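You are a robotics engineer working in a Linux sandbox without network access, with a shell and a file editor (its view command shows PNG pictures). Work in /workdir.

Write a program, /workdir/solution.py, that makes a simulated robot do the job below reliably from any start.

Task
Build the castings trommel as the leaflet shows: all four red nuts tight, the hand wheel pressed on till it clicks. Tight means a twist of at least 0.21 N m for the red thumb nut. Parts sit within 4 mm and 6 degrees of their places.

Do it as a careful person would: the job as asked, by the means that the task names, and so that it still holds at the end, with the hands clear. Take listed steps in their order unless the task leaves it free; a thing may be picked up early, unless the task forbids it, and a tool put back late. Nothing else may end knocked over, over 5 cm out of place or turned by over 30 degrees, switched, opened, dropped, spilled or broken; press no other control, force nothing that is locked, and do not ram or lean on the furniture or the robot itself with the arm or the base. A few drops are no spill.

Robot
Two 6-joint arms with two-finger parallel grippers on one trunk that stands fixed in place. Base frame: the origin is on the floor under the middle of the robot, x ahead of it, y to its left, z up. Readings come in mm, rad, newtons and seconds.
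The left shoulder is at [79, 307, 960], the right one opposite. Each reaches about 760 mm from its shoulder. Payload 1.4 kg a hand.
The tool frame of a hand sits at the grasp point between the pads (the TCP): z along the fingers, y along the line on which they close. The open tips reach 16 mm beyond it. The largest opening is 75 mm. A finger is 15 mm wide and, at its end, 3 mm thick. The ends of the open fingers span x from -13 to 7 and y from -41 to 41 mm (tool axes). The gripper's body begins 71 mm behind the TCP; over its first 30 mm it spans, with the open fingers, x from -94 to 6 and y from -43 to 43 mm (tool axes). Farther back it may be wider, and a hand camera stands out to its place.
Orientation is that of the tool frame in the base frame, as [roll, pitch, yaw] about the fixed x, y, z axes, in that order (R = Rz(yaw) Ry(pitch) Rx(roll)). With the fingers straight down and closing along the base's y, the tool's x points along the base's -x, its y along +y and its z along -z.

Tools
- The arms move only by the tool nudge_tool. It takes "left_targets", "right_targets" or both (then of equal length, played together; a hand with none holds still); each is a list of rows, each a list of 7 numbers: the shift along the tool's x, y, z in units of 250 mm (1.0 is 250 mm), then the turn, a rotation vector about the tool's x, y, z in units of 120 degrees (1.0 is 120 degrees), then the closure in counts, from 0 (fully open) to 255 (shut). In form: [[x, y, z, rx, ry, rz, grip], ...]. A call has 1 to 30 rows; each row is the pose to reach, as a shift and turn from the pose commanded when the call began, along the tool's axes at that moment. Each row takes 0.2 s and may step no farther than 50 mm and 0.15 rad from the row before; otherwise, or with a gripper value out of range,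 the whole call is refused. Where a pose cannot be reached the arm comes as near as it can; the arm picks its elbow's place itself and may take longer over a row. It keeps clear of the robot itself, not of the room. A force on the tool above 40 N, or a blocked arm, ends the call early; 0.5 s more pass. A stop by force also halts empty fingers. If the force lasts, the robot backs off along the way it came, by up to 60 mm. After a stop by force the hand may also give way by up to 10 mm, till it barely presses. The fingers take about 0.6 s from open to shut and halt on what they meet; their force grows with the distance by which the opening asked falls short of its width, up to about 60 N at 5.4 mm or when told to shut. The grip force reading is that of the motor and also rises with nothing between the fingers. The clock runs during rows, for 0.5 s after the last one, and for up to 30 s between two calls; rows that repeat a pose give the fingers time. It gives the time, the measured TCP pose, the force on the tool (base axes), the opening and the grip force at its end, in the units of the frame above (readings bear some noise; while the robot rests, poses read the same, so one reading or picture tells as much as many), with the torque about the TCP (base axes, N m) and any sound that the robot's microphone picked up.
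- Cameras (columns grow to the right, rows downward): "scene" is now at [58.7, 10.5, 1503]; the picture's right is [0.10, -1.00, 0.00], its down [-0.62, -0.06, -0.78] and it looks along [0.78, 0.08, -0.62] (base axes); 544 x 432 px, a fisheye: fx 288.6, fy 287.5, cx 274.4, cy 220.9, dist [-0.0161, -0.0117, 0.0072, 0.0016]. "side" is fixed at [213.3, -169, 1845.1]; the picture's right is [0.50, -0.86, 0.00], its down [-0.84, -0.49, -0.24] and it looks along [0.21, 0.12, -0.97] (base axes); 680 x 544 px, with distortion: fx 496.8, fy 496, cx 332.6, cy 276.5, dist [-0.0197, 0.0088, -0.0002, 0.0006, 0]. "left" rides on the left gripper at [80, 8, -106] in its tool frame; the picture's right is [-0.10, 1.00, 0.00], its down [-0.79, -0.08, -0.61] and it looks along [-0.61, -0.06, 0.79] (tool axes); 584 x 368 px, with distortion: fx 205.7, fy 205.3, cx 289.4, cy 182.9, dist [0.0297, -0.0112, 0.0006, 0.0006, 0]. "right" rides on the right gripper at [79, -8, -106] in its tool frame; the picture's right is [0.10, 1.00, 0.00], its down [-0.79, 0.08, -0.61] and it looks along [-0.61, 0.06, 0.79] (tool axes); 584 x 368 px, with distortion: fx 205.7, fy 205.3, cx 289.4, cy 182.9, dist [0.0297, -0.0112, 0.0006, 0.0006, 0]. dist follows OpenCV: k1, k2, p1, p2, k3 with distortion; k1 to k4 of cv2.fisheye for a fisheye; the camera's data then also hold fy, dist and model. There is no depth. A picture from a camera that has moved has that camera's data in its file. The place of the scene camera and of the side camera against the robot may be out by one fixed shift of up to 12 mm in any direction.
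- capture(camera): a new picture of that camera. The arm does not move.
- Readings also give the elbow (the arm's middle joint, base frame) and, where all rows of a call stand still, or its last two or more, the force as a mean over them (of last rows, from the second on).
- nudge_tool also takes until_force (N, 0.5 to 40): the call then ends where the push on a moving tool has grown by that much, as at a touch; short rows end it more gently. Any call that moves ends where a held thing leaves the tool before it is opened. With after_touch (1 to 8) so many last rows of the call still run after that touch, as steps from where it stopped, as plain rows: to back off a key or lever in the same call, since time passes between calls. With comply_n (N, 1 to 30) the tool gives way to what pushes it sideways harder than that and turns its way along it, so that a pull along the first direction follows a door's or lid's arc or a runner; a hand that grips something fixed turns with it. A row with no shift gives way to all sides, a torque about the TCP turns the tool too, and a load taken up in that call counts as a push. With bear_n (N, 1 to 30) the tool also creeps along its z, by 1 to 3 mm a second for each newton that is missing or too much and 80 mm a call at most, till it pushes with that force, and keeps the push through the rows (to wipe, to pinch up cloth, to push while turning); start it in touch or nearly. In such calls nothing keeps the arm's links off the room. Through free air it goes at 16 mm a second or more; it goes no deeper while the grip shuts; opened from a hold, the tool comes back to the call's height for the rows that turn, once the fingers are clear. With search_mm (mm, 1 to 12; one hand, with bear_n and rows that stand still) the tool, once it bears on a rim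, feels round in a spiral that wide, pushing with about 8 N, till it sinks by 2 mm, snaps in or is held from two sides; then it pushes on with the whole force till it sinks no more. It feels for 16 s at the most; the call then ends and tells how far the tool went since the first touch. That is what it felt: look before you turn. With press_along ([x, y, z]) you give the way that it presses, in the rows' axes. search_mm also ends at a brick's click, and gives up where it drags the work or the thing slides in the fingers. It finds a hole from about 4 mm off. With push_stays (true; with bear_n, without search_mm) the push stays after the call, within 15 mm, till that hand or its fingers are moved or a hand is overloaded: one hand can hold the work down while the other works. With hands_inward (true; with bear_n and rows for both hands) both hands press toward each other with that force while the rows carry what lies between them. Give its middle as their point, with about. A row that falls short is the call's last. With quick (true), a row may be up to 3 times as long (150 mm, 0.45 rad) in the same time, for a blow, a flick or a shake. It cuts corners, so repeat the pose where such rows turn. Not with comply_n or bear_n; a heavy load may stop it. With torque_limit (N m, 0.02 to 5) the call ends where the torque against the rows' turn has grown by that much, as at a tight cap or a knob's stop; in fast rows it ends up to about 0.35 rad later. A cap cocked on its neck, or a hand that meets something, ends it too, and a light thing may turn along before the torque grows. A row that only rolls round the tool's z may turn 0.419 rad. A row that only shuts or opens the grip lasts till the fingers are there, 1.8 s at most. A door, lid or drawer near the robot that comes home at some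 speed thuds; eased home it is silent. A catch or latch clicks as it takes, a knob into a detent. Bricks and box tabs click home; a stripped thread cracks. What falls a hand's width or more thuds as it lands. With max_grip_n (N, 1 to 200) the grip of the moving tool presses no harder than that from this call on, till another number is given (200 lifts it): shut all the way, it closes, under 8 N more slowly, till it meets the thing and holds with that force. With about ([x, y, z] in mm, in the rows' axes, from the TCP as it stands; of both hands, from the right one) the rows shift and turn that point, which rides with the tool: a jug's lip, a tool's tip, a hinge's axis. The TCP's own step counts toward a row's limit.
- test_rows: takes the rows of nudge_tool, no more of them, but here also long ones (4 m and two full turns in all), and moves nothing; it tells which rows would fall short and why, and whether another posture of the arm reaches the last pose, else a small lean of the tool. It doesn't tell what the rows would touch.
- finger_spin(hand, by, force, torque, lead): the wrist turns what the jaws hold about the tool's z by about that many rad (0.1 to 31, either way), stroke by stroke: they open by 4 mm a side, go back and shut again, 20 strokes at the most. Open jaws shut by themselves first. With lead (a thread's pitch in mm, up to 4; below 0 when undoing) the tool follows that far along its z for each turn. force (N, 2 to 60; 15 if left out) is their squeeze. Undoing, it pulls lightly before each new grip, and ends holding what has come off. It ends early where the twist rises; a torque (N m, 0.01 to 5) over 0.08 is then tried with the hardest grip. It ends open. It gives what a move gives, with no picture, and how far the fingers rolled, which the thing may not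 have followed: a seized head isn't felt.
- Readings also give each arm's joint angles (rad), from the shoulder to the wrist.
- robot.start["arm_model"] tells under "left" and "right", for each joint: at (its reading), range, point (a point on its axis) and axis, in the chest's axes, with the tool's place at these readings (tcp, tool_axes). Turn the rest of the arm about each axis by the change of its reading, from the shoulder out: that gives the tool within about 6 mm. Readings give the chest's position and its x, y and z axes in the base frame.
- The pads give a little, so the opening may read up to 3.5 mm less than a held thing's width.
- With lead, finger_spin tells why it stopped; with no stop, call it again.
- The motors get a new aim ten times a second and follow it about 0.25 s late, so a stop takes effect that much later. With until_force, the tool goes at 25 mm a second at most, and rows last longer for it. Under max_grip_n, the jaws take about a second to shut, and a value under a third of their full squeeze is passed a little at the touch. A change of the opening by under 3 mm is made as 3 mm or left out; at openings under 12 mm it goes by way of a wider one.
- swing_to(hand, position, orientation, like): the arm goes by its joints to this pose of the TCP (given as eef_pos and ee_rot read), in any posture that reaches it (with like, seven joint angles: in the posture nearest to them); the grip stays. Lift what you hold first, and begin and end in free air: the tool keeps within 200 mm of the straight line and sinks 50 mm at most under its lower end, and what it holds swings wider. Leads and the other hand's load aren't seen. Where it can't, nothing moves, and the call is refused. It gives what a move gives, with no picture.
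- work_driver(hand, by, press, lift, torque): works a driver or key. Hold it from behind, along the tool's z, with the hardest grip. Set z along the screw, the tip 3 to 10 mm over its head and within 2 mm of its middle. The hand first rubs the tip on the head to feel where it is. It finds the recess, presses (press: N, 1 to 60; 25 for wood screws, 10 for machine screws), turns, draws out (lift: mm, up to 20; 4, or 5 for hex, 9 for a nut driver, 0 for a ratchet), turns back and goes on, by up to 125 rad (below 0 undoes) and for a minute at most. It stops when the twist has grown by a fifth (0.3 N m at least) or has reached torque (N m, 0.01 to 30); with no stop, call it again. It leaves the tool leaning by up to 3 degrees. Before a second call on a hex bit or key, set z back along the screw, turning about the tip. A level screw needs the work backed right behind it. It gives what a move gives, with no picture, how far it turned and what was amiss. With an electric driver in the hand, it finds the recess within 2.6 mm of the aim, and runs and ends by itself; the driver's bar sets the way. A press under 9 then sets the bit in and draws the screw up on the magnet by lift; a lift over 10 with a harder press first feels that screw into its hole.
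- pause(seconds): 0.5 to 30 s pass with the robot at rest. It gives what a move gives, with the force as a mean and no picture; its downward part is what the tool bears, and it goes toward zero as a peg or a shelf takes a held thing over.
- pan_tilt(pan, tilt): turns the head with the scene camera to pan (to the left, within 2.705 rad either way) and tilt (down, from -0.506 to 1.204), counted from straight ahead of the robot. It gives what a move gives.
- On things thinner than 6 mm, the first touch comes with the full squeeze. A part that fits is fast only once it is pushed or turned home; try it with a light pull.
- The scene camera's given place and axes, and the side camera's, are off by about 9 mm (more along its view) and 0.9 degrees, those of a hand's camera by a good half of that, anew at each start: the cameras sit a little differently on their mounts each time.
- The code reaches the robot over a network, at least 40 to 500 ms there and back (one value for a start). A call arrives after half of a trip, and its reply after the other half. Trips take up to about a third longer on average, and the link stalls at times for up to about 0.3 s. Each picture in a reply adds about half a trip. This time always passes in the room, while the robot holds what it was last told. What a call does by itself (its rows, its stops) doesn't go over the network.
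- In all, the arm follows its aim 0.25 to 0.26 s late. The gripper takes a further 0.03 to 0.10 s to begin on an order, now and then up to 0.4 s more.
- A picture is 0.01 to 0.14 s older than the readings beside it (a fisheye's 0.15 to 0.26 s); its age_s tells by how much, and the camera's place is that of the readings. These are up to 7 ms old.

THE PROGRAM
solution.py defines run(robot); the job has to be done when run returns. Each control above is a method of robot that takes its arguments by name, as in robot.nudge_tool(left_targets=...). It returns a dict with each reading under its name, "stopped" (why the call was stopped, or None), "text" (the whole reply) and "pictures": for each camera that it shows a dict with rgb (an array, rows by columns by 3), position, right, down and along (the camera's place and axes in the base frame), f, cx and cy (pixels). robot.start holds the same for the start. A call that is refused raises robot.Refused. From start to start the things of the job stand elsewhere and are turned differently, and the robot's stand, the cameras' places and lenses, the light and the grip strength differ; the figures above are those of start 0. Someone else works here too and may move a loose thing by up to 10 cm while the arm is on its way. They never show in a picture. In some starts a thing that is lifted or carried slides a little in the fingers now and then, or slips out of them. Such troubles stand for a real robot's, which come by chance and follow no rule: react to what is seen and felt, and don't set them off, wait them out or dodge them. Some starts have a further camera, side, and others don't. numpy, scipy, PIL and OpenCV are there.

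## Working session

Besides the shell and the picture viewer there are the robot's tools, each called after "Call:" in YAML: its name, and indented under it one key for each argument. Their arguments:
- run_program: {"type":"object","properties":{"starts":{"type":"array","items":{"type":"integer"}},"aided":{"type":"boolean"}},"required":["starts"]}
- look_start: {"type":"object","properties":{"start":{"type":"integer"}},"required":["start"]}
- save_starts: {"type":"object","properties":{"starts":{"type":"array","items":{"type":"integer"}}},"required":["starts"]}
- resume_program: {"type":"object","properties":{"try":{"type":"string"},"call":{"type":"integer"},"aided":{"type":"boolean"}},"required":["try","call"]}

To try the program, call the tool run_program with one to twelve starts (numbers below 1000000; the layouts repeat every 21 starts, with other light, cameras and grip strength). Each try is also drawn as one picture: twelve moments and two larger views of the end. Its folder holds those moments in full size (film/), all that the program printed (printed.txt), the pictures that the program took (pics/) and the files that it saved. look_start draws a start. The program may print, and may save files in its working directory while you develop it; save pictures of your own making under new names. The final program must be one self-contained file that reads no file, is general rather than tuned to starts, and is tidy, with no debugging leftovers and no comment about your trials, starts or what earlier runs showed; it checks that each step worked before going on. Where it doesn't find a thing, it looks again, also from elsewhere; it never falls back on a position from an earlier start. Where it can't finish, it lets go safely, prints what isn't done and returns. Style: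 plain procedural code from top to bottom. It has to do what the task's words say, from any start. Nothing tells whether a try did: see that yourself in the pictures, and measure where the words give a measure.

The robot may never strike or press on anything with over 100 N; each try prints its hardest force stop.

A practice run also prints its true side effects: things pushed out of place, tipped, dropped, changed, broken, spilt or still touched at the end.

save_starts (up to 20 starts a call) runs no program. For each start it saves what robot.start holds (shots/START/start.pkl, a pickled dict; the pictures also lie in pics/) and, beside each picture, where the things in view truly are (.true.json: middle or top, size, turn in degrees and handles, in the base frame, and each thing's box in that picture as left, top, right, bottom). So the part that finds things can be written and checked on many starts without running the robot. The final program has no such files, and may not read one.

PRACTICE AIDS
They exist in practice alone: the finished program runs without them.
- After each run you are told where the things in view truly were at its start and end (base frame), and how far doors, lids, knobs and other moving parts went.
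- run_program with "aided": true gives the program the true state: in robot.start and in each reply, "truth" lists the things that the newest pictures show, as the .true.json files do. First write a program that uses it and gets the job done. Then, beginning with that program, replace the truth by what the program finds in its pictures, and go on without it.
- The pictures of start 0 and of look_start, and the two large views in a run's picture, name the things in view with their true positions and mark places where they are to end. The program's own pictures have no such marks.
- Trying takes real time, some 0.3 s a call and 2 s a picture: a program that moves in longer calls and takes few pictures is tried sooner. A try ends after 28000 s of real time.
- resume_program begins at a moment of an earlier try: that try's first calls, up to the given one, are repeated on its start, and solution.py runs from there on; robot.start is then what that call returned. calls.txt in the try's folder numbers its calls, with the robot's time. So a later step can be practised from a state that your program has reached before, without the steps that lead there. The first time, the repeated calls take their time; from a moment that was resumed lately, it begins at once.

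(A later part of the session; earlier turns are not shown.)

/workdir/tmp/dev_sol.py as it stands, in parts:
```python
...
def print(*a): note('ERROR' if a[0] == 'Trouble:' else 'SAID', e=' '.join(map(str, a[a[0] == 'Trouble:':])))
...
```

View /workdir/tmp/v.png

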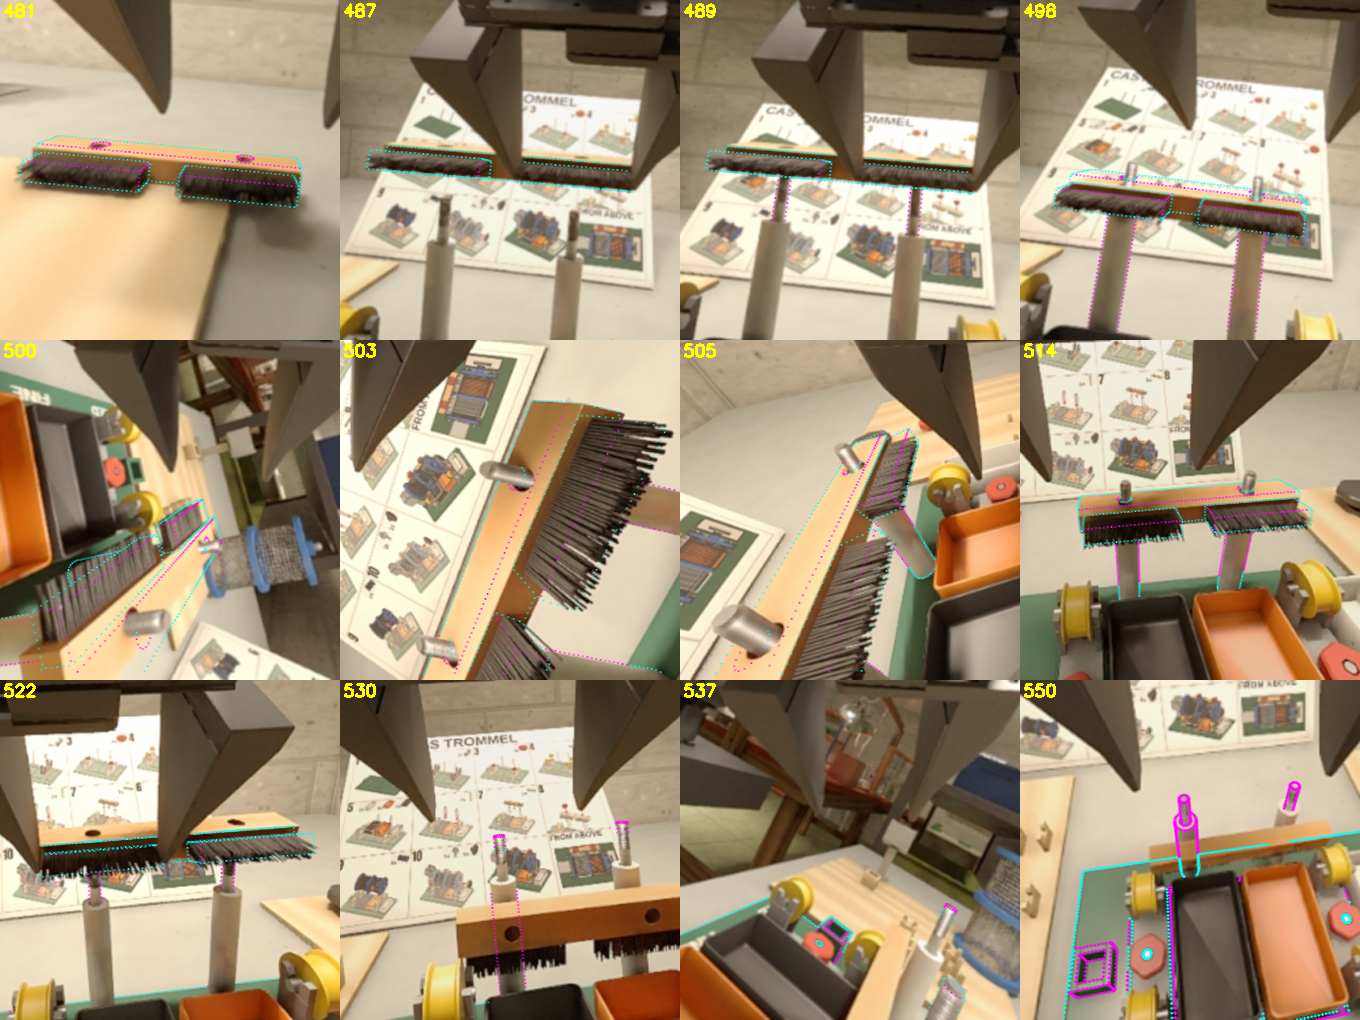

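```bash
cd /workdir && cat > tmp/bb.py <<'E'
import glob,re,sys,numpy as np
v=lambda l,k='off':np.array(l.split(k+'=[')[1].split(']')[0].split(),float)
for d in sorted(sum((glob.glob('runs/%s_*'%r) for r in sys.argv[1:]),[])):
    on=False; o=[]
    for l in open(d+'/log.txt'):
        if ' plan brush' in l: on=True; o.append('\n    '*bool(o)+'%s k%s%s'%(l.split('hand=')[1][0],l.split('k=')[1].split()[0],'S'*('spot=True' in l)))
        if not on: continue
        if ' watch ' in l and 'slid=True' in l: o.append('sw%.0f'%v(l,'moved')[4])
        if ' hover ' in l: o.append('h%.0f'%v(l)[1])
        for t in ('peck','rub','down','shaken'):
            if ' %s '%t in l: o.append('%s%.0f,%.0f'%(t[0],v(l)[1],v(l)[2]))
        if 'misfit' in l: o.append('M%.0f/%.0f'%(v(l,'shift')[2],float(l.split('turn=')[1])))
        if 'ERROR' in l: o.append('E')
        if ' == ' in l: on=False
    print(d[-4:],int(d[-4:])%21,' '.join(o).replace('S \n    ','S '))
E
python3 tmp/bb.py 017 018 020 021; grep -n "brush=" -A3 src/b_parts.py | head -8; sed -n 1,24p src/h_plan.py; sed -n 60,240p src/h_plan.py
```

```text
1114 1 r k37 h-4 p-1,-9 d-0,1 M1/1
1115 2 r k126 sw11 h-3 p-0,-5 d2,18 s2,16 s2,14 s-0,2 M3/6
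1116 3 r k128 sw9 h-4 p-1,-10 d1,18 s3,16 s3,15 s2,10 M4/7
1118 5 r k47S l k48 h-2 p-2,-10 d-1,1 M1/2
1119 6 r k17 h-5 p-1,-11 d0,2 M1/2
1122 9 r k18 h-5 p-2,-10 d-0,-0 M1/3
1125 12 r k18 h2 p-1,-11 d0,-2 M1/1
1127 14 r k126 sw10 h-4 p-0,-7 d1,16 s2,13 s-0,4 s1,3 M5/3
1128 15 r k127 sw13 h-3 p2,4 r0,3 h1 p-1,2 r-1,-10 d-0,17 s1,4 s0,4 s-1,3 M4/9 M2/3
1129 16 r k17 h-3 p-0,-14 d1,-0 M1/1
1130 17 r k17 h-2 p-2,-11 d0,1 M2/3
1149 15 r k127 sw16 h-9 p-2,-2 r-2,-11 d-1,17 s2,15 s3,14 s2,13 M6/2 M2/2
1134 0 r k47S r k127 sw12 h-5 p-2,-5 d1,19 s2,16 s2,12 s1,2 M3/7
1136 2 r k127 sw18 sw-0 h-5 p0,-2 r1,-3 sw0 h4 p0,-2 r-0,-13 d-0,14 s2,13 s2,10 s1,-2 M2/7
1138 4 r k127 sw16 h-4 p-2,-5 d2,21 s3,16 s3,15 s3,13 M4/7
1141 7 r k17 h-1 p-0,-9 d1,0 M1/3
1142 8 r k127 h-4 p-2,-12 d-0,5 s1,4 s0,4 s0,3 M3/7
1144 10 r k87 sw10 h-2 p-1,-6 d1,21 s2,19 s2,16 s2,5 M3/8 M1/1
1145 11 r k17 h-0 p-2,-10 d1,0 M1/1
1147 13 r k18 h-5 p-2,-14 d0,3 s1,1 M1/2
1150 16 r k17 h-3 p-1,-12 d0,-0 M1/2
1152 18 r k127 sw16 h-4 p2,-2 r-0,-13 d1,17 s2,15 s2,13 s1,11 M6/2 M2/1
1153 19 r k127 sw18 sw0 h-4 p0,-3 r-1,-4 sw-4 h4 p-1,-12 d3,2 s2,1 M2/6
1154 20 r k37 h-3 p-2,-8 d2,1 M2/2
1156 1 r k17S r k18 h-3 p-2,-12 d1,-1 M2/1
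1158 3 r k128 sw7 sw0 h-4 p0,-8 d2,11 s2,-0 M2/5
1162 7 r k17 E 
    r k17 h-4 p-1,-10 d1,1 M1/2
1167 12 
1168 13 r k127 sw13 h-7 p1,2 r-2,-10 d-1,19 s1,16 s-1,4 s0,2 M4/7
1169 14 r k126 sw10 h-3 p-3,-7 d-1,17 s-2,14 s-1,4 s-2,3 M6/4 M3/7
1170 15 r k127 sw18 h-3 p-1,-2 r-4,-8 d-1,18 s2,14 s2,14 s2,13 M4/1
1171 16 r k17 h-2 p1,-0 r-1,0 h-2 p-2,-9 d-1,2 s-1,2 M2/1
1172 17 r k18 h2 p-2,-10 d1,-0 M2/1
1173 18 r k127 sw19 h-4 p-0,-3 r-2,-4 h2 p1,1 r-4,-12 d-1,17 s-1,15 s-2,2 M3/9 M2/1
1174 19 r k18 h-2 p-1,-11 d-1,2 M2/2
1175 20 r k37 h-5 p-0,-12 d-0,2 s1,1 M2/1
1156 1 r k17S r k18 h-6 p0,-10 d0,-1 M1/2
1167 12 r k18 sw-1 h1 p-2,-13 d0,-1 M2/1
1170 15 r k127 h-1 p-2,-6 d2,4 s1,4 s1,4 s1,3 M3/6
1176 0 r k47S r k87 sw13 sw-1 h-1 p0,2 r-3,-8 d-2,19 s-1,18 s-1,17 s-1,14 M7/5 M2/1
1179 3 r k128 sw9 sw-0 h-6 p1,-2 r0,-9 d3,18 s3,16 s3,15 s4,12 M6/4 M5/12 M6/13 E 
    l k87 sw15 h-4 p-2,-4 d2,16 s1,6 s1,6 s-2,5 E E E E
1181 5 r k47S r k127 sw15 h-2 p-0,-8 d2,17 s3,14 s3,14 s3,11 M3/7
1184 8 r k127 sw17 h-2 p1,-2 r-1,-13 d-1,17 s1,15 s1,14 s1,11 M6/2 M2/1
1185 9 
1186 10 r k127 sw16 h-4 p-2,-5 d2,17 s3,15 s3,15 s4,13 M6/4 M2/1
1187 11 r k17S r k18 sw3 h2 p-0,1 r-1,1 sw-1 h-2 p1,-7 d1,15 s2,4 s1,3 s1,2 M1/2
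1192 16 r k17 h-4 p-1,-14 d1,0 M1/1
1194 18 r k127 h-8 p-2,-12 d-0,5 s0,5 s0,3 M2/6
85:    brush=make_shape([piece for s in (1, -1) for piece in (
86-        ('beech', box(0, 78 * s, -2, 20, 0, 16), rod(5.2, -0.05, 16.05, at(45 * s, 9))),
87-        ('black', box(10.6 * s, 74 * s, -19.3, -2, 0.3, 11.3)))]),
88-    drum=make_shape(drum_pieces(), 4),
--
101:                   post=[rx(PI / 2)], brush=[rx(-PI / 2)], drum=[rx(PI / 2)], wheel=[rx(43 * DEG), rx(PI)],
102-                   hopper=[rx(76 * DEG), rx(-76 * DEG), ry(70 * DEG), ry(-79 * DEG), rx(PI)] + ON_SIDE,
103-                   black_pan=[ry(PI / 2)], orange_pan=[ry(PI / 2)], white_pan=[ry(PI / 2)])


# ---------------------------------------------------------------- choosing grasps

DOWN, ACROSS = ry(PI), rz(PI / 2) @ ry(PI)
TILTS = np.arange(-30, 61, 10)


def spins(count):
    return rz(np.arange(count) * 2 * PI / count)


def pinches(frames, width, depth, tilts=TILTS, flips=(0, PI), gap=7.0, cost=0.0, most=16.0, aside=0.0):
    """Grasps that close along each frame's y and come along its z, tilted about y, with the tips at most depth beyond it."""
    return [dict(G=F @ rz(flip) @ ry(-a) @ at(aside, 0, reach - 16), width=width, gap=min(gap, (75 - width) / 2),
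                 cost=cost + 0.5 * (a - 0.25) ** 2)
            for F in frames for flip in flips for a in np.multiply(tilts, DEG)
            for reach in [np.clip((depth - 7.5 * abs(np.sin(a)) - aside * np.sin(a)) / max(np.cos(a), 0.1), 2, most)]]


def pan_grasps(half):
    return (pinches([at(0, y, 27) @ ACROSS for y in (-8, 0, 8)], 2 * half, 9, flips=[0])
            + pinches([at(half - 0.9, y, 27) @ ACROSS for y in (-8, 0, 8)], 1.8, 11, cost=0.3)
            + pinches([at(x, 54.1, 27) @ DOWN for x in (-5, 0, 5)], 1.8, 11, cost=0.3)
    """The way by which open fingers leave a grasp: up and back, square to the line on which they close."""
    way, closing = Z - tools[..., :3, 2], tools[..., :3, 1]
    return length * unit(way - (way * closing).sum(-1, keepdims=True) * closing)


def strain(hand, tools):
    """A cost for each tool pose that grows near the joints' limits, and is endless beyond them."""
    room = joint_room(joints_for(hand, tools))
    return np.where(room > 0.04, 40 * np.maximum(0.3 - room, 0) ** 2, np.inf)


def tool_costs(hand, tools, openings, lift, things, limit=400):
    """A cost for each tool pose from its reach and its room, there, on the way back and when lifted."""
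    shape, tools = tools.shape[:-2], tools.reshape(-1, 4, 4)
    openings, back = np.broadcast_to(openings, shape).ravel(), way_back(tools)
    stations = np.array([shifted(tools, by + 0 * back) for by in (0, 0.3 * back, back, 0.5 * lift, lift)])
    costs = strain(hand, stations[::2]).max(0)
    costs[np.argsort(costs)[limit:]] = np.inf
    for k, station in enumerate(stations):
        alive = np.flatnonzero(costs < np.inf)
        if len(alive):
            gap = clearance(hand, joints_for(hand, station[alive]), openings[alive], things[:len(things) - (k > 2)], alone=True)
            costs[alive] += np.where(gap > 0.3, 0.06 * np.maximum((5, 6, 12, 6, 8)[k] - gap, 0) ** 2 / (1 + k), np.inf)
    return costs.reshape(shape)


def opening_for(grasp, slant):
    return min(grasp['width'] + 2 * grasp['gap'] + 20 * abs(slant), 75)


def pick_costs(hand, thing, T, grasps, slant=0.0):
    """Costs and tool poses for taking the thing at T: rows for its like turns, columns for the grasps."""
    tools = T @ ALIKE[thing['kind']][:, None] @ np.array([g['G'] for g in grasps]) @ at(z=9) @ rx(slant) @ at(z=-9)
    openings = [opening_for(g, slant) for g in grasps]
    costs = tool_costs(hand, tools, openings, 35 * Z, obstacles(thing) + [dict(shape=thing['shape'], T=T)])
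    return costs + [g['cost'] for g in grasps] + 12 * abs(slant), tools


def place_costs(hand, thing, goals, lift, grasps):
    """Costs for setting the thing down from goal + lift: rows for the goals, which look alike, columns for the grasps."""
    tools = goals[:, None] @ np.array([g['G'] for g in grasps])
    overhang = norm((tools[..., :3, 3] - apply(goals, thing['shape']['centre'])[:, None])[..., :2])
    return tool_costs(hand, tools, [g['width'] + 4 for g in grasps], lift, obstacles(thing) + [ROOM]) + np.where(overhang > 85, np.inf, 0)


def best_picks(hand, thing, slants):
    """For each grasp the cost and the tool pose of its best way to take the thing where it is."""
    options = [pick_costs(hand, thing, thing['T'], GRASPS[thing['kind']], slant) for slant in slants]
    costs, tools = (np.concatenate(part) for part in zip(*options))
    return costs.min(0), tools[costs.argmin(0), np.arange(costs.shape[1])]


def loose_parts():
    return [thing for thing in known() if thing['kind'] in GRASPS and not thing['on']]


def under_bed(points, margin):
    """Which points lie where the bed is or is going to pass."""
    beds = np.array([the('bed')['T'], *WORLD['sweep']])
    return np.any([(np.abs(apply(T, points)[..., :2]) < np.add((152, 92), margin)).all(-1) for T in inv(beds)], 0)


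def rests_for(thing):
    """The ways to set the thing down: upright and, if it has fallen, lying much as it does or leaning. Upside down it first goes on its side."""
    kind, T = thing['kind'], thing['T']
    if thing['hand']:
        rests = (np.array(OTHER_RESTS[kind])[:, None] @ ALIKE[kind]).reshape(-1, 4, 4)
        T = rests[(rests[:, 2, :3] @ T[2, :3]).argmax()]
    if kind == 'roller':
        return [pose(T), rx(PI / 2)]
    if T[2, 2] < -0.9:
        return [ry(110 * DEG)]
    return [np.eye(4)] if thing['T'][2, 2] > 0.9 else [np.eye(4), pose(T), LEANING.get(kind, np.eye(4))]


def free_spots(thing, rests, count):
    """Poses in which the thing could rest free on level ground in one of these ways. The roomiest come first."""
    skin, front = skin_of(thing), table_front()
    rests = np.array([at(*-apply(R, thing['shape']['centre'])[:2], -apply(R, thing['shape']['points'])[:, 2].min()) @ R for R in rests])
    x, y, yaw = RANDOM.uniform((front + 20, -500, -PI), (600, 600, PI), (count, 3)).T
    spots = at(x, y, ground_under(np.c_[x, y, 0 * x + TABLE])) @ rz(yaw) @ rests[np.arange(count) % len(rests)]
    points = apply(spots, skin[::3])
    level = np.ptp(ground_under(points + 5 * unit(points - points.mean(1, keepdims=True))), axis=1) == 0
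    level &= (points[..., 0].min(1) > front + 10) & ~under_bed(points, 15).any(1)
    spots, points = spots[level], points[level]
    points[..., 2] = np.maximum(points[..., 2], ground_under(points) + 9)
    parts = [other for other in obstacles(thing)[:-1] if other['kind'] not in LANDMARKS + ('table',)]
    order = np.argsort(-gaps(points, 0.0, parts, 25.0).min(1), kind='stable')
    return spots[order][gaps(points[order], 0.0, obstacles(thing)).min(1) > 8]


def edge_costs(thing, spots):
    return np.maximum(table_front() + 120 - apply(spots, thing['shape']['centre'])[:, 0], 0) / 70


def stopover(thing, picks, places):
    """The best (cost, hand, grasp number, spot) for setting the thing down where a hand can take it on to its place."""
    kind, spots = thing['kind'], free_spots(thing, rests_for(thing), 2000)[:400]
    grasps, turns = GRASPS[kind], ALIKE[kind][::max(len(ALIKE[kind]) // 12, 1)]
    legs = [[(hand, k, costs[k]) for hand, costs in zip(WORLD['hands'], leg) for k in [np.argsort(costs)[:min(14, (costs < np.inf).sum())]]
             if len(k)] for leg in (picks, places)]
    if not (legs[0] and legs[1] and len(spots)):
        return np.inf, None, None, None
    rough = sum(np.min([(strain(hand, spots[:, None, None] @ turns[:, None] @ np.array([grasps[i]['G'] for i in k])) + costs).min((1, 2))
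                        for hand, k, costs in leg], 0) for leg in legs) + edge_costs(thing, spots)
    best, order = (np.inf, None, None, None), np.argsort(rough)
    upright = spots[order, 2, 2].round(2)
    for n in np.concatenate([order[upright == rest][:20] for rest in np.unique(upright)[::-1]]):
        if rough[n] < best[0] - 0.5:
            first, second = (min(((pick_costs(hand, thing, spots[n], [grasps[i] for i in k])[0].min(0) + costs, hand, k)
                                  for hand, k, costs in leg), key=lambda option: option[0].min()) for leg in legs)
            option = (first[0].min() + second[0].min() + edge_costs(thing, spots)[n], first[1], first[2][first[0].argmin()], spots[n])
            best = min(best, option, key=lambda option: option[0])
    return best


def handiest_spot(hand, thing, G, width):
    """A free spot within easy reach where the hand can set the thing down that it holds in this grasp, if need be just as it is turned."""
    for rests in (rests_for(thing), [pose(thing['T'])]):
        spots = free_spots(thing, rests, 6000)
        costs = place_costs(hand, thing, at(z=1) @ spots, 31 * Z, [dict(G=G, width=width + 8)])[:, 0] + 2 * norm(spots[:, :3, 2] - Z)
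        costs += np.abs(norm(spots[:, :2, 3] - hand['shoulder'][:2]) - 390) / 150 + np.linspace(0, 1.4, len(spots)) ** 2
        if costs.min(initial=np.inf) < np.inf:
            return spots[(costs + edge_costs(thing, spots)).argmin()]
    raise RuntimeError('there is no free spot for the ' + thing['kind'])


def righting_costs(thing, places):
    """No cost for the grasps that cannot take a fallen thing to its place but can stand it up, endless ones for the rest."""
    kind = thing['kind']
    tools = LEANING.get(kind, np.eye(4)) @ ALIKE[kind][:, None] @ np.array([grasp['G'] for grasp in GRASPS[kind]])
    return np.where((tools[..., 2, 2].min(0) < -0.65) & (places == np.inf) & (thing['T'][2, 2] < 0.9), 0, np.inf)


def whim(shape):
    """Chance costs, so that a step that keeps going wrong is tried in another way."""
    return RANDOM.uniform(0, 0.8, shape) * max(WORLD['setbacks'] - 1, 0)


def plan_transfer(thing, places):
    """Which hand takes the thing and how, and where it first sets it down if no grasp serves at both ends. None if it cannot be taken."""
    grasps, hands = GRASPS[thing['kind']], WORLD['hands']
    for slants in [[0]] + [[0, 0.2, -0.2, 0.4, -0.4]] * (thing['kind'] not in ROUND):
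        picks, tools = (np.array(part) for part in zip(*[best_picks(hand, thing, slants) for hand in hands]))
        picks += whim(picks.shape)
        h, k = np.unravel_index((picks + np.minimum(places, 30)).argmin(), picks.shape)
        best = (picks[h, k] + places[h, k], hands[h], k, None)
        if best[0] < 4:
            break
    if picks.min() == np.inf:
        return None
    for bound, onward in ((6, places), (100, righting_costs(thing, places))):
        if best[0] > bound:
            cost, *rest = stopover(thing, picks, onward)
            best = min(best, (cost + 4, *rest), key=lambda option: option[0])
    cost, hand, k, spot = best
    note('plan ' + thing['kind'], hand=hand['name'], cost=cost, k=k, spot=spot is not None)
    tool, like = inv(thing['T']) @ tools[int(hand is hands[1]), k], ALIKE[thing['kind']] @ grasps[k]['G']
    G = like[(like[:, :3, :3] * tool[:3, :3]).sum((1, 2)).argmax()]
    return dict(grasps[k], hand=hand, tool=tool, G=G, opening=opening_for(grasps[k], angle(G[:3, 1], tool[:3, 1])),
                spot=spot if cost < np.inf else handiest_spot(hand, thing, G, grasps[k]['width']))


def blocker_of(thing):
    """The loose part that keeps both hands from the thing."""
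    for other in sorted(loose_parts(), key=lambda other: norm(centre_of(other) - centre_of(thing)))[1:7]:
        other['found'] = False
        freed = any(best_picks(hand, thing, [0])[0].min() < np.inf for hand in WORLD['hands'])
        other['found'] = True
        if freed:
            return other
    thing['found'] = False
    raise RuntimeError('no hand can take the ' + thing['kind'])
```

```bash
cd /workdir && wc -l src/*.py && cat src/h_plan.py
```

```text
   204 src/a_geom.py
   106 src/b_parts.py
   168 src/c_see.py
    43 src/d_arm.py
   188 src/e_know.py
   294 src/f_find.py
   277 src/g_move.py
   232 src/h_plan.py
   251 src/i_look.py
   282 src/j_act.py
   287 src/k_work.py
    66 src/l_job.py
  2398 total


# ---------------------------------------------------------------- choosing grasps

DOWN, ACROSS = ry(PI), rz(PI / 2) @ ry(PI)
TILTS = np.arange(-30, 61, 10)


def spins(count):
    return rz(np.arange(count) * 2 * PI / count)


def pinches(frames, width, depth, tilts=TILTS, flips=(0, PI), gap=7.0, cost=0.0, most=16.0, aside=0.0):
    """Grasps that close along each frame's y and come along its z, tilted about y, with the tips at most depth beyond it."""
    return [dict(G=F @ rz(flip) @ ry(-a) @ at(aside, 0, reach - 16), width=width, gap=min(gap, (75 - width) / 2),
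                 cost=cost + 0.5 * (a - 0.25) ** 2)
            for F in frames for flip in flips for a in np.multiply(tilts, DEG)
            for reach in [np.clip((depth - 7.5 * abs(np.sin(a)) - aside * np.sin(a)) / max(np.cos(a), 0.1), 2, most)]]


def pan_grasps(half):
    return (pinches([at(0, y, 27) @ ACROSS for y in (-8, 0, 8)], 2 * half, 9, flips=[0])
            + pinches([at(half - 0.9, y, 27) @ ACROSS for y in (-8, 0, 8)], 1.8, 11, cost=0.3)
            + pinches([at(x, 54.1, 27) @ DOWN for x in (-5, 0, 5)], 1.8, 11, cost=0.3)
            + pinches([at(x * half, 54.1, 27) @ DOWN for x in (-0.4, 0, 0.4)], 1.8, 7, (-50, -40, 35), cost=3)
            + pinches([at(half, 0, 16) @ ry(-PI / 2) @ rz(PI / 2)], 32, 12, (0, 20, 40), cost=3))


NUT_GRASPS = pinches([at(0, 0, 11.5) @ ACROSS], 27.6, 7, np.arange(-10, 56, 5), flips=[0], gap=6)
RING_GRASPS = pinches([at(51, 0, 90) @ ry(-PI / 2) @ rz(PI / 2)], 10, 3.5, np.arange(-20, 21, 10), gap=9)
GRASPS = dict(
    stand=pinches([at(0, 0, 10) @ ACROSS], 30, 4, flips=[0])
    + pinches([at(0, 42, 34) @ ACROSS], 30, 13, cost=3)
    + pinches([at(x, 42, 42) @ DOWN for x in (-8, 8)], 22, 14, np.arange(-40, 71, 10), cost=3.5, most=12),
    nut=NUT_GRASPS + pinches(at(0, 0, 11) @ spins(24)[:4] @ DOWN, 29, 9.5, np.r_[-120:-59:30, 45:136:15], flips=[0], cost=3, most=7)
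    + pinches([at(0, 0, 8) @ ry(PI / 2) @ rz(PI / 2)], 16, 5, (-30, 0), cost=4)
    + pinches([at(0, 0, 9.5)], 29, 4.5, (-35, -25, 0, 45), flips=[0], cost=4),
    roller=pinches([at(-15) @ ry(PI / 2) @ rz(PI / 2)], 18, 6.3, flips=[0], gap=6)
    + pinches([DOWN], 36, 16, np.arange(-30, 76, 15), flips=[0], cost=4, most=8),
    post=pinches([at(0, 0, 82) @ DOWN], 18, 20, np.arange(-20, 91, 10), flips=[0], most=12, aside=3)
    + pinches([at(0, 0, z) @ ry(PI / 2) for z in (60, 80)], 18, 6.5, np.arange(-45, 31, 15), cost=2),
    black_pan=pan_grasps(30), orange_pan=pan_grasps(30), white_pan=pan_grasps(20.5),
    brush=pinches([at(x, 9, 13) @ DOWN for x in (-3, 0, 3)], 22, 6.5)
    + pinches([at(x, y, 8) @ ACROSS for x in (-42.3, 42.3) for y in (-10, -13)], 63.4, 5.5, cost=1.5)
    + pinches([at(0, 4, 8) @ rx(-PI / 2)], 16, 8, np.arange(-20, 61, 20), cost=4),
    drum=RING_GRASPS + pinches([at(0, 0, 188) @ DOWN], 24, 6, flips=[0], gap=9),
    hopper=pinches([at(-8, 0, 112) @ DOWN], 56, 30, np.arange(-90, 91, 15), most=12, gap=9)
    + pinches([at(0, 0, 91) @ rz(a) @ at(24) @ DOWN for a in (PI / 2, -PI / 2)], 60, 30, np.arange(-135, 136, 15), most=12, cost=1.5)
    + pinches([at(-4, 0, z) @ rz(a) @ DOWN for a in (0, PI / 2) for z in (20, 45)], 18, 30, np.arange(-150, 151, 15), most=8, cost=2)
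    + pinches(at(-4, 0, 12) @ spins(4) @ DOWN, 18, 30, np.arange(115, 136, 4), flips=[0], most=5, cost=4),
    wheel=pinches([at(0, 0, 20) @ DOWN], 54.4, 12, np.arange(-30, 56, 5), flips=[0], gap=8, most=12))


ALIKE = dict(stand=spins(2), nut=spins(6), roller=np.r_[spins(36), spins(36) @ rx(PI)], drum=spins(36), wheel=spins(24),
             post=np.r_[spins(24), spins(24) @ at(z=94) @ rx(PI)],
             black_pan=spins(2), orange_pan=spins(2), white_pan=spins(2), brush=spins(1), hopper=spins(1))


def way_back(tools, length=45.0):
    """The way by which open fingers leave a grasp: up and back, square to the line on which they close."""
    way, closing = Z - tools[..., :3, 2], tools[..., :3, 1]
    return length * unit(way - (way * closing).sum(-1, keepdims=True) * closing)


def strain(hand, tools):
    """A cost for each tool pose that grows near the joints' limits, and is endless beyond them."""
    room = joint_room(joints_for(hand, tools))
    return np.where(room > 0.04, 40 * np.maximum(0.3 - room, 0) ** 2, np.inf)


def tool_costs(hand, tools, openings, lift, things, limit=400):
    """A cost for each tool pose from its reach and its room, there, on the way back and when lifted."""
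    shape, tools = tools.shape[:-2], tools.reshape(-1, 4, 4)
    openings, back = np.broadcast_to(openings, shape).ravel(), way_back(tools)
    stations = np.array([shifted(tools, by + 0 * back) for by in (0, 0.3 * back, back, 0.5 * lift, lift)])
    costs = strain(hand, stations[::2]).max(0)
    costs[np.argsort(costs)[limit:]] = np.inf
    for k, station in enumerate(stations):
        alive = np.flatnonzero(costs < np.inf)
        if len(alive):
            gap = clearance(hand, joints_for(hand, station[alive]), openings[alive], things[:len(things) - (k > 2)], alone=True)
            costs[alive] += np.where(gap > 0.3, 0.06 * np.maximum((5, 6, 12, 6, 8)[k] - gap, 0) ** 2 / (1 + k), np.inf)
    return costs.reshape(shape)


def opening_for(grasp, slant):
    return min(grasp['width'] + 2 * grasp['gap'] + 20 * abs(slant), 75)


def pick_costs(hand, thing, T, grasps, slant=0.0):
    """Costs and tool poses for taking the thing at T: rows for its like turns, columns for the grasps."""
    tools = T @ ALIKE[thing['kind']][:, None] @ np.array([g['G'] for g in grasps]) @ at(z=9) @ rx(slant) @ at(z=-9)
    openings = [opening_for(g, slant) for g in grasps]
    costs = tool_costs(hand, tools, openings, 35 * Z, obstacles(thing) + [dict(shape=thing['shape'], T=T)])
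    return costs + [g['cost'] for g in grasps] + 12 * abs(slant), tools


def place_costs(hand, thing, goals, lift, grasps):
    """Costs for setting the thing down from goal + lift: rows for the goals, which look alike, columns for the grasps."""
    tools = goals[:, None] @ np.array([g['G'] for g in grasps])
    overhang = norm((tools[..., :3, 3] - apply(goals, thing['shape']['centre'])[:, None])[..., :2])
    return tool_costs(hand, tools, [g['width'] + 4 for g in grasps], lift, obstacles(thing) + [ROOM]) + np.where(overhang > 85, np.inf, 0)


def best_picks(hand, thing, slants):
    """For each grasp the cost and the tool pose of its best way to take the thing where it is."""
    options = [pick_costs(hand, thing, thing['T'], GRASPS[thing['kind']], slant) for slant in slants]
    costs, tools = (np.concatenate(part) for part in zip(*options))
    return costs.min(0), tools[costs.argmin(0), np.arange(costs.shape[1])]


def loose_parts():
    return [thing for thing in known() if thing['kind'] in GRASPS and not thing['on']]


def under_bed(points, margin):
    """Which points lie where the bed is or is going to pass."""
    beds = np.array([the('bed')['T'], *WORLD['sweep']])
    return np.any([(np.abs(apply(T, points)[..., :2]) < np.add((152, 92), margin)).all(-1) for T in inv(beds)], 0)


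def rests_for(thing):
    """The ways to set the thing down: upright and, if it has fallen, lying much as it does or leaning. Upside down it first goes on its side."""
    kind, T = thing['kind'], thing['T']
    if thing['hand']:
        rests = (np.array(OTHER_RESTS[kind])[:, None] @ ALIKE[kind]).reshape(-1, 4, 4)
        T = rests[(rests[:, 2, :3] @ T[2, :3]).argmax()]
    if kind == 'roller':
        return [pose(T), rx(PI / 2)]
    if T[2, 2] < -0.9:
        return [ry(110 * DEG)]
    return [np.eye(4)] if thing['T'][2, 2] > 0.9 else [np.eye(4), pose(T), LEANING.get(kind, np.eye(4))]


def free_spots(thing, rests, count):
    """Poses in which the thing could rest free on level ground in one of these ways. The roomiest come first."""
    skin, front = skin_of(thing), table_front()
    rests = np.array([at(*-apply(R, thing['shape']['centre'])[:2], -apply(R, thing['shape']['points'])[:, 2].min()) @ R for R in rests])
    x, y, yaw = RANDOM.uniform((front + 20, -500, -PI), (600, 600, PI), (count, 3)).T
    spots = at(x, y, ground_under(np.c_[x, y, 0 * x + TABLE])) @ rz(yaw) @ rests[np.arange(count) % len(rests)]
    points = apply(spots, skin[::3])
    level = np.ptp(ground_under(points + 5 * unit(points - points.mean(1, keepdims=True))), axis=1) == 0
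    level &= (points[..., 0].min(1) > front + 10) & ~under_bed(points, 15).any(1)
    spots, points = spots[level], points[level]
    points[..., 2] = np.maximum(points[..., 2], ground_under(points) + 9)
    parts = [other for other in obstacles(thing)[:-1] if other['kind'] not in LANDMARKS + ('table',)]
    order = np.argsort(-gaps(points, 0.0, parts, 25.0).min(1), kind='stable')
    return spots[order][gaps(points[order], 0.0, obstacles(thing)).min(1) > 8]


def edge_costs(thing, spots):
    return np.maximum(table_front() + 120 - apply(spots, thing['shape']['centre'])[:, 0], 0) / 70


def stopover(thing, picks, places):
    """The best (cost, hand, grasp number, spot) for setting the thing down where a hand can take it on to its place."""
    kind, spots = thing['kind'], free_spots(thing, rests_for(thing), 2000)[:400]
    grasps, turns = GRASPS[kind], ALIKE[kind][::max(len(ALIKE[kind]) // 12, 1)]
    legs = [[(hand, k, costs[k]) for hand, costs in zip(WORLD['hands'], leg) for k in [np.argsort(costs)[:min(14, (costs < np.inf).sum())]]
             if len(k)] for leg in (picks, places)]
    if not (legs[0] and legs[1] and len(spots)):
        return np.inf, None, None, None
    rough = sum(np.min([(strain(hand, spots[:, None, None] @ turns[:, None] @ np.array([grasps[i]['G'] for i in k])) + costs).min((1, 2))
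                        for hand, k, costs in leg], 0) for leg in legs) + edge_costs(thing, spots)
    best, order = (np.inf, None, None, None), np.argsort(rough)
    upright = spots[order, 2, 2].round(2)
    for n in np.concatenate([order[upright == rest][:20] for rest in np.unique(upright)[::-1]]):
        if rough[n] < best[0] - 0.5:
            first, second = (min(((pick_costs(hand, thing, spots[n], [grasps[i] for i in k])[0].min(0) + costs, hand, k)
                                  for hand, k, costs in leg), key=lambda option: option[0].min()) for leg in legs)
            option = (first[0].min() + second[0].min() + edge_costs(thing, spots)[n], first[1], first[2][first[0].argmin()], spots[n])
            best = min(best, option, key=lambda option: option[0])
    return best


def handiest_spot(hand, thing, G, width):
    """A free spot within easy reach where the hand can set the thing down that it holds in this grasp, if need be just as it is turned."""
    for rests in (rests_for(thing), [pose(thing['T'])]):
        spots = free_spots(thing, rests, 6000)
        costs = place_costs(hand, thing, at(z=1) @ spots, 31 * Z, [dict(G=G, width=width + 8)])[:, 0] + 2 * norm(spots[:, :3, 2] - Z)
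        costs += np.abs(norm(spots[:, :2, 3] - hand['shoulder'][:2]) - 390) / 150 + np.linspace(0, 1.4, len(spots)) ** 2
        if costs.min(initial=np.inf) < np.inf:
            return spots[(costs + edge_costs(thing, spots)).argmin()]
    raise RuntimeError('there is no free spot for the ' + thing['kind'])


def righting_costs(thing, places):
    """No cost for the grasps that cannot take a fallen thing to its place but can stand it up, endless ones for the rest."""
    kind = thing['kind']
    tools = LEANING.get(kind, np.eye(4)) @ ALIKE[kind][:, None] @ np.array([grasp['G'] for grasp in GRASPS[kind]])
    return np.where((tools[..., 2, 2].min(0) < -0.65) & (places == np.inf) & (thing['T'][2, 2] < 0.9), 0, np.inf)


def whim(shape):
    """Chance costs, so that a step that keeps going wrong is tried in another way."""
    return RANDOM.uniform(0, 0.8, shape) * max(WORLD['setbacks'] - 1, 0)


def plan_transfer(thing, places):
    """Which hand takes the thing and how, and where it first sets it down if no grasp serves at both ends. None if it cannot be taken."""
    grasps, hands = GRASPS[thing['kind']], WORLD['hands']
    for slants in [[0]] + [[0, 0.2, -0.2, 0.4, -0.4]] * (thing['kind'] not in ROUND):
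        picks, tools = (np.array(part) for part in zip(*[best_picks(hand, thing, slants) for hand in hands]))
        picks += whim(picks.shape)
        h, k = np.unravel_index((picks + np.minimum(places, 30)).argmin(), picks.shape)
        best = (picks[h, k] + places[h, k], hands[h], k, None)
        if best[0] < 4:
            break
    if picks.min() == np.inf:
        return None
    for bound, onward in ((6, places), (100, righting_costs(thing, places))):
        if best[0] > bound:
            cost, *rest = stopover(thing, picks, onward)
            best = min(best, (cost + 4, *rest), key=lambda option: option[0])
    cost, hand, k, spot = best
    note('plan ' + thing['kind'], hand=hand['name'], cost=cost, k=k, spot=spot is not None)
    tool, like = inv(thing['T']) @ tools[int(hand is hands[1]), k], ALIKE[thing['kind']] @ grasps[k]['G']
    G = like[(like[:, :3, :3] * tool[:3, :3]).sum((1, 2)).argmax()]
    return dict(grasps[k], hand=hand, tool=tool, G=G, opening=opening_for(grasps[k], angle(G[:3, 1], tool[:3, 1])),
                spot=spot if cost < np.inf else handiest_spot(hand, thing, G, grasps[k]['width']))


def blocker_of(thing):
    """The loose part that keeps both hands from the thing."""
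    for other in sorted(loose_parts(), key=lambda other: norm(centre_of(other) - centre_of(thing)))[1:7]:
        other['found'] = False
        freed = any(best_picks(hand, thing, [0])[0].min() < np.inf for hand in WORLD['hands'])
        other['found'] = True
        if freed:
            return other
    thing['found'] = False
    raise RuntimeError('no hand can take the ' + thing['kind'])
```

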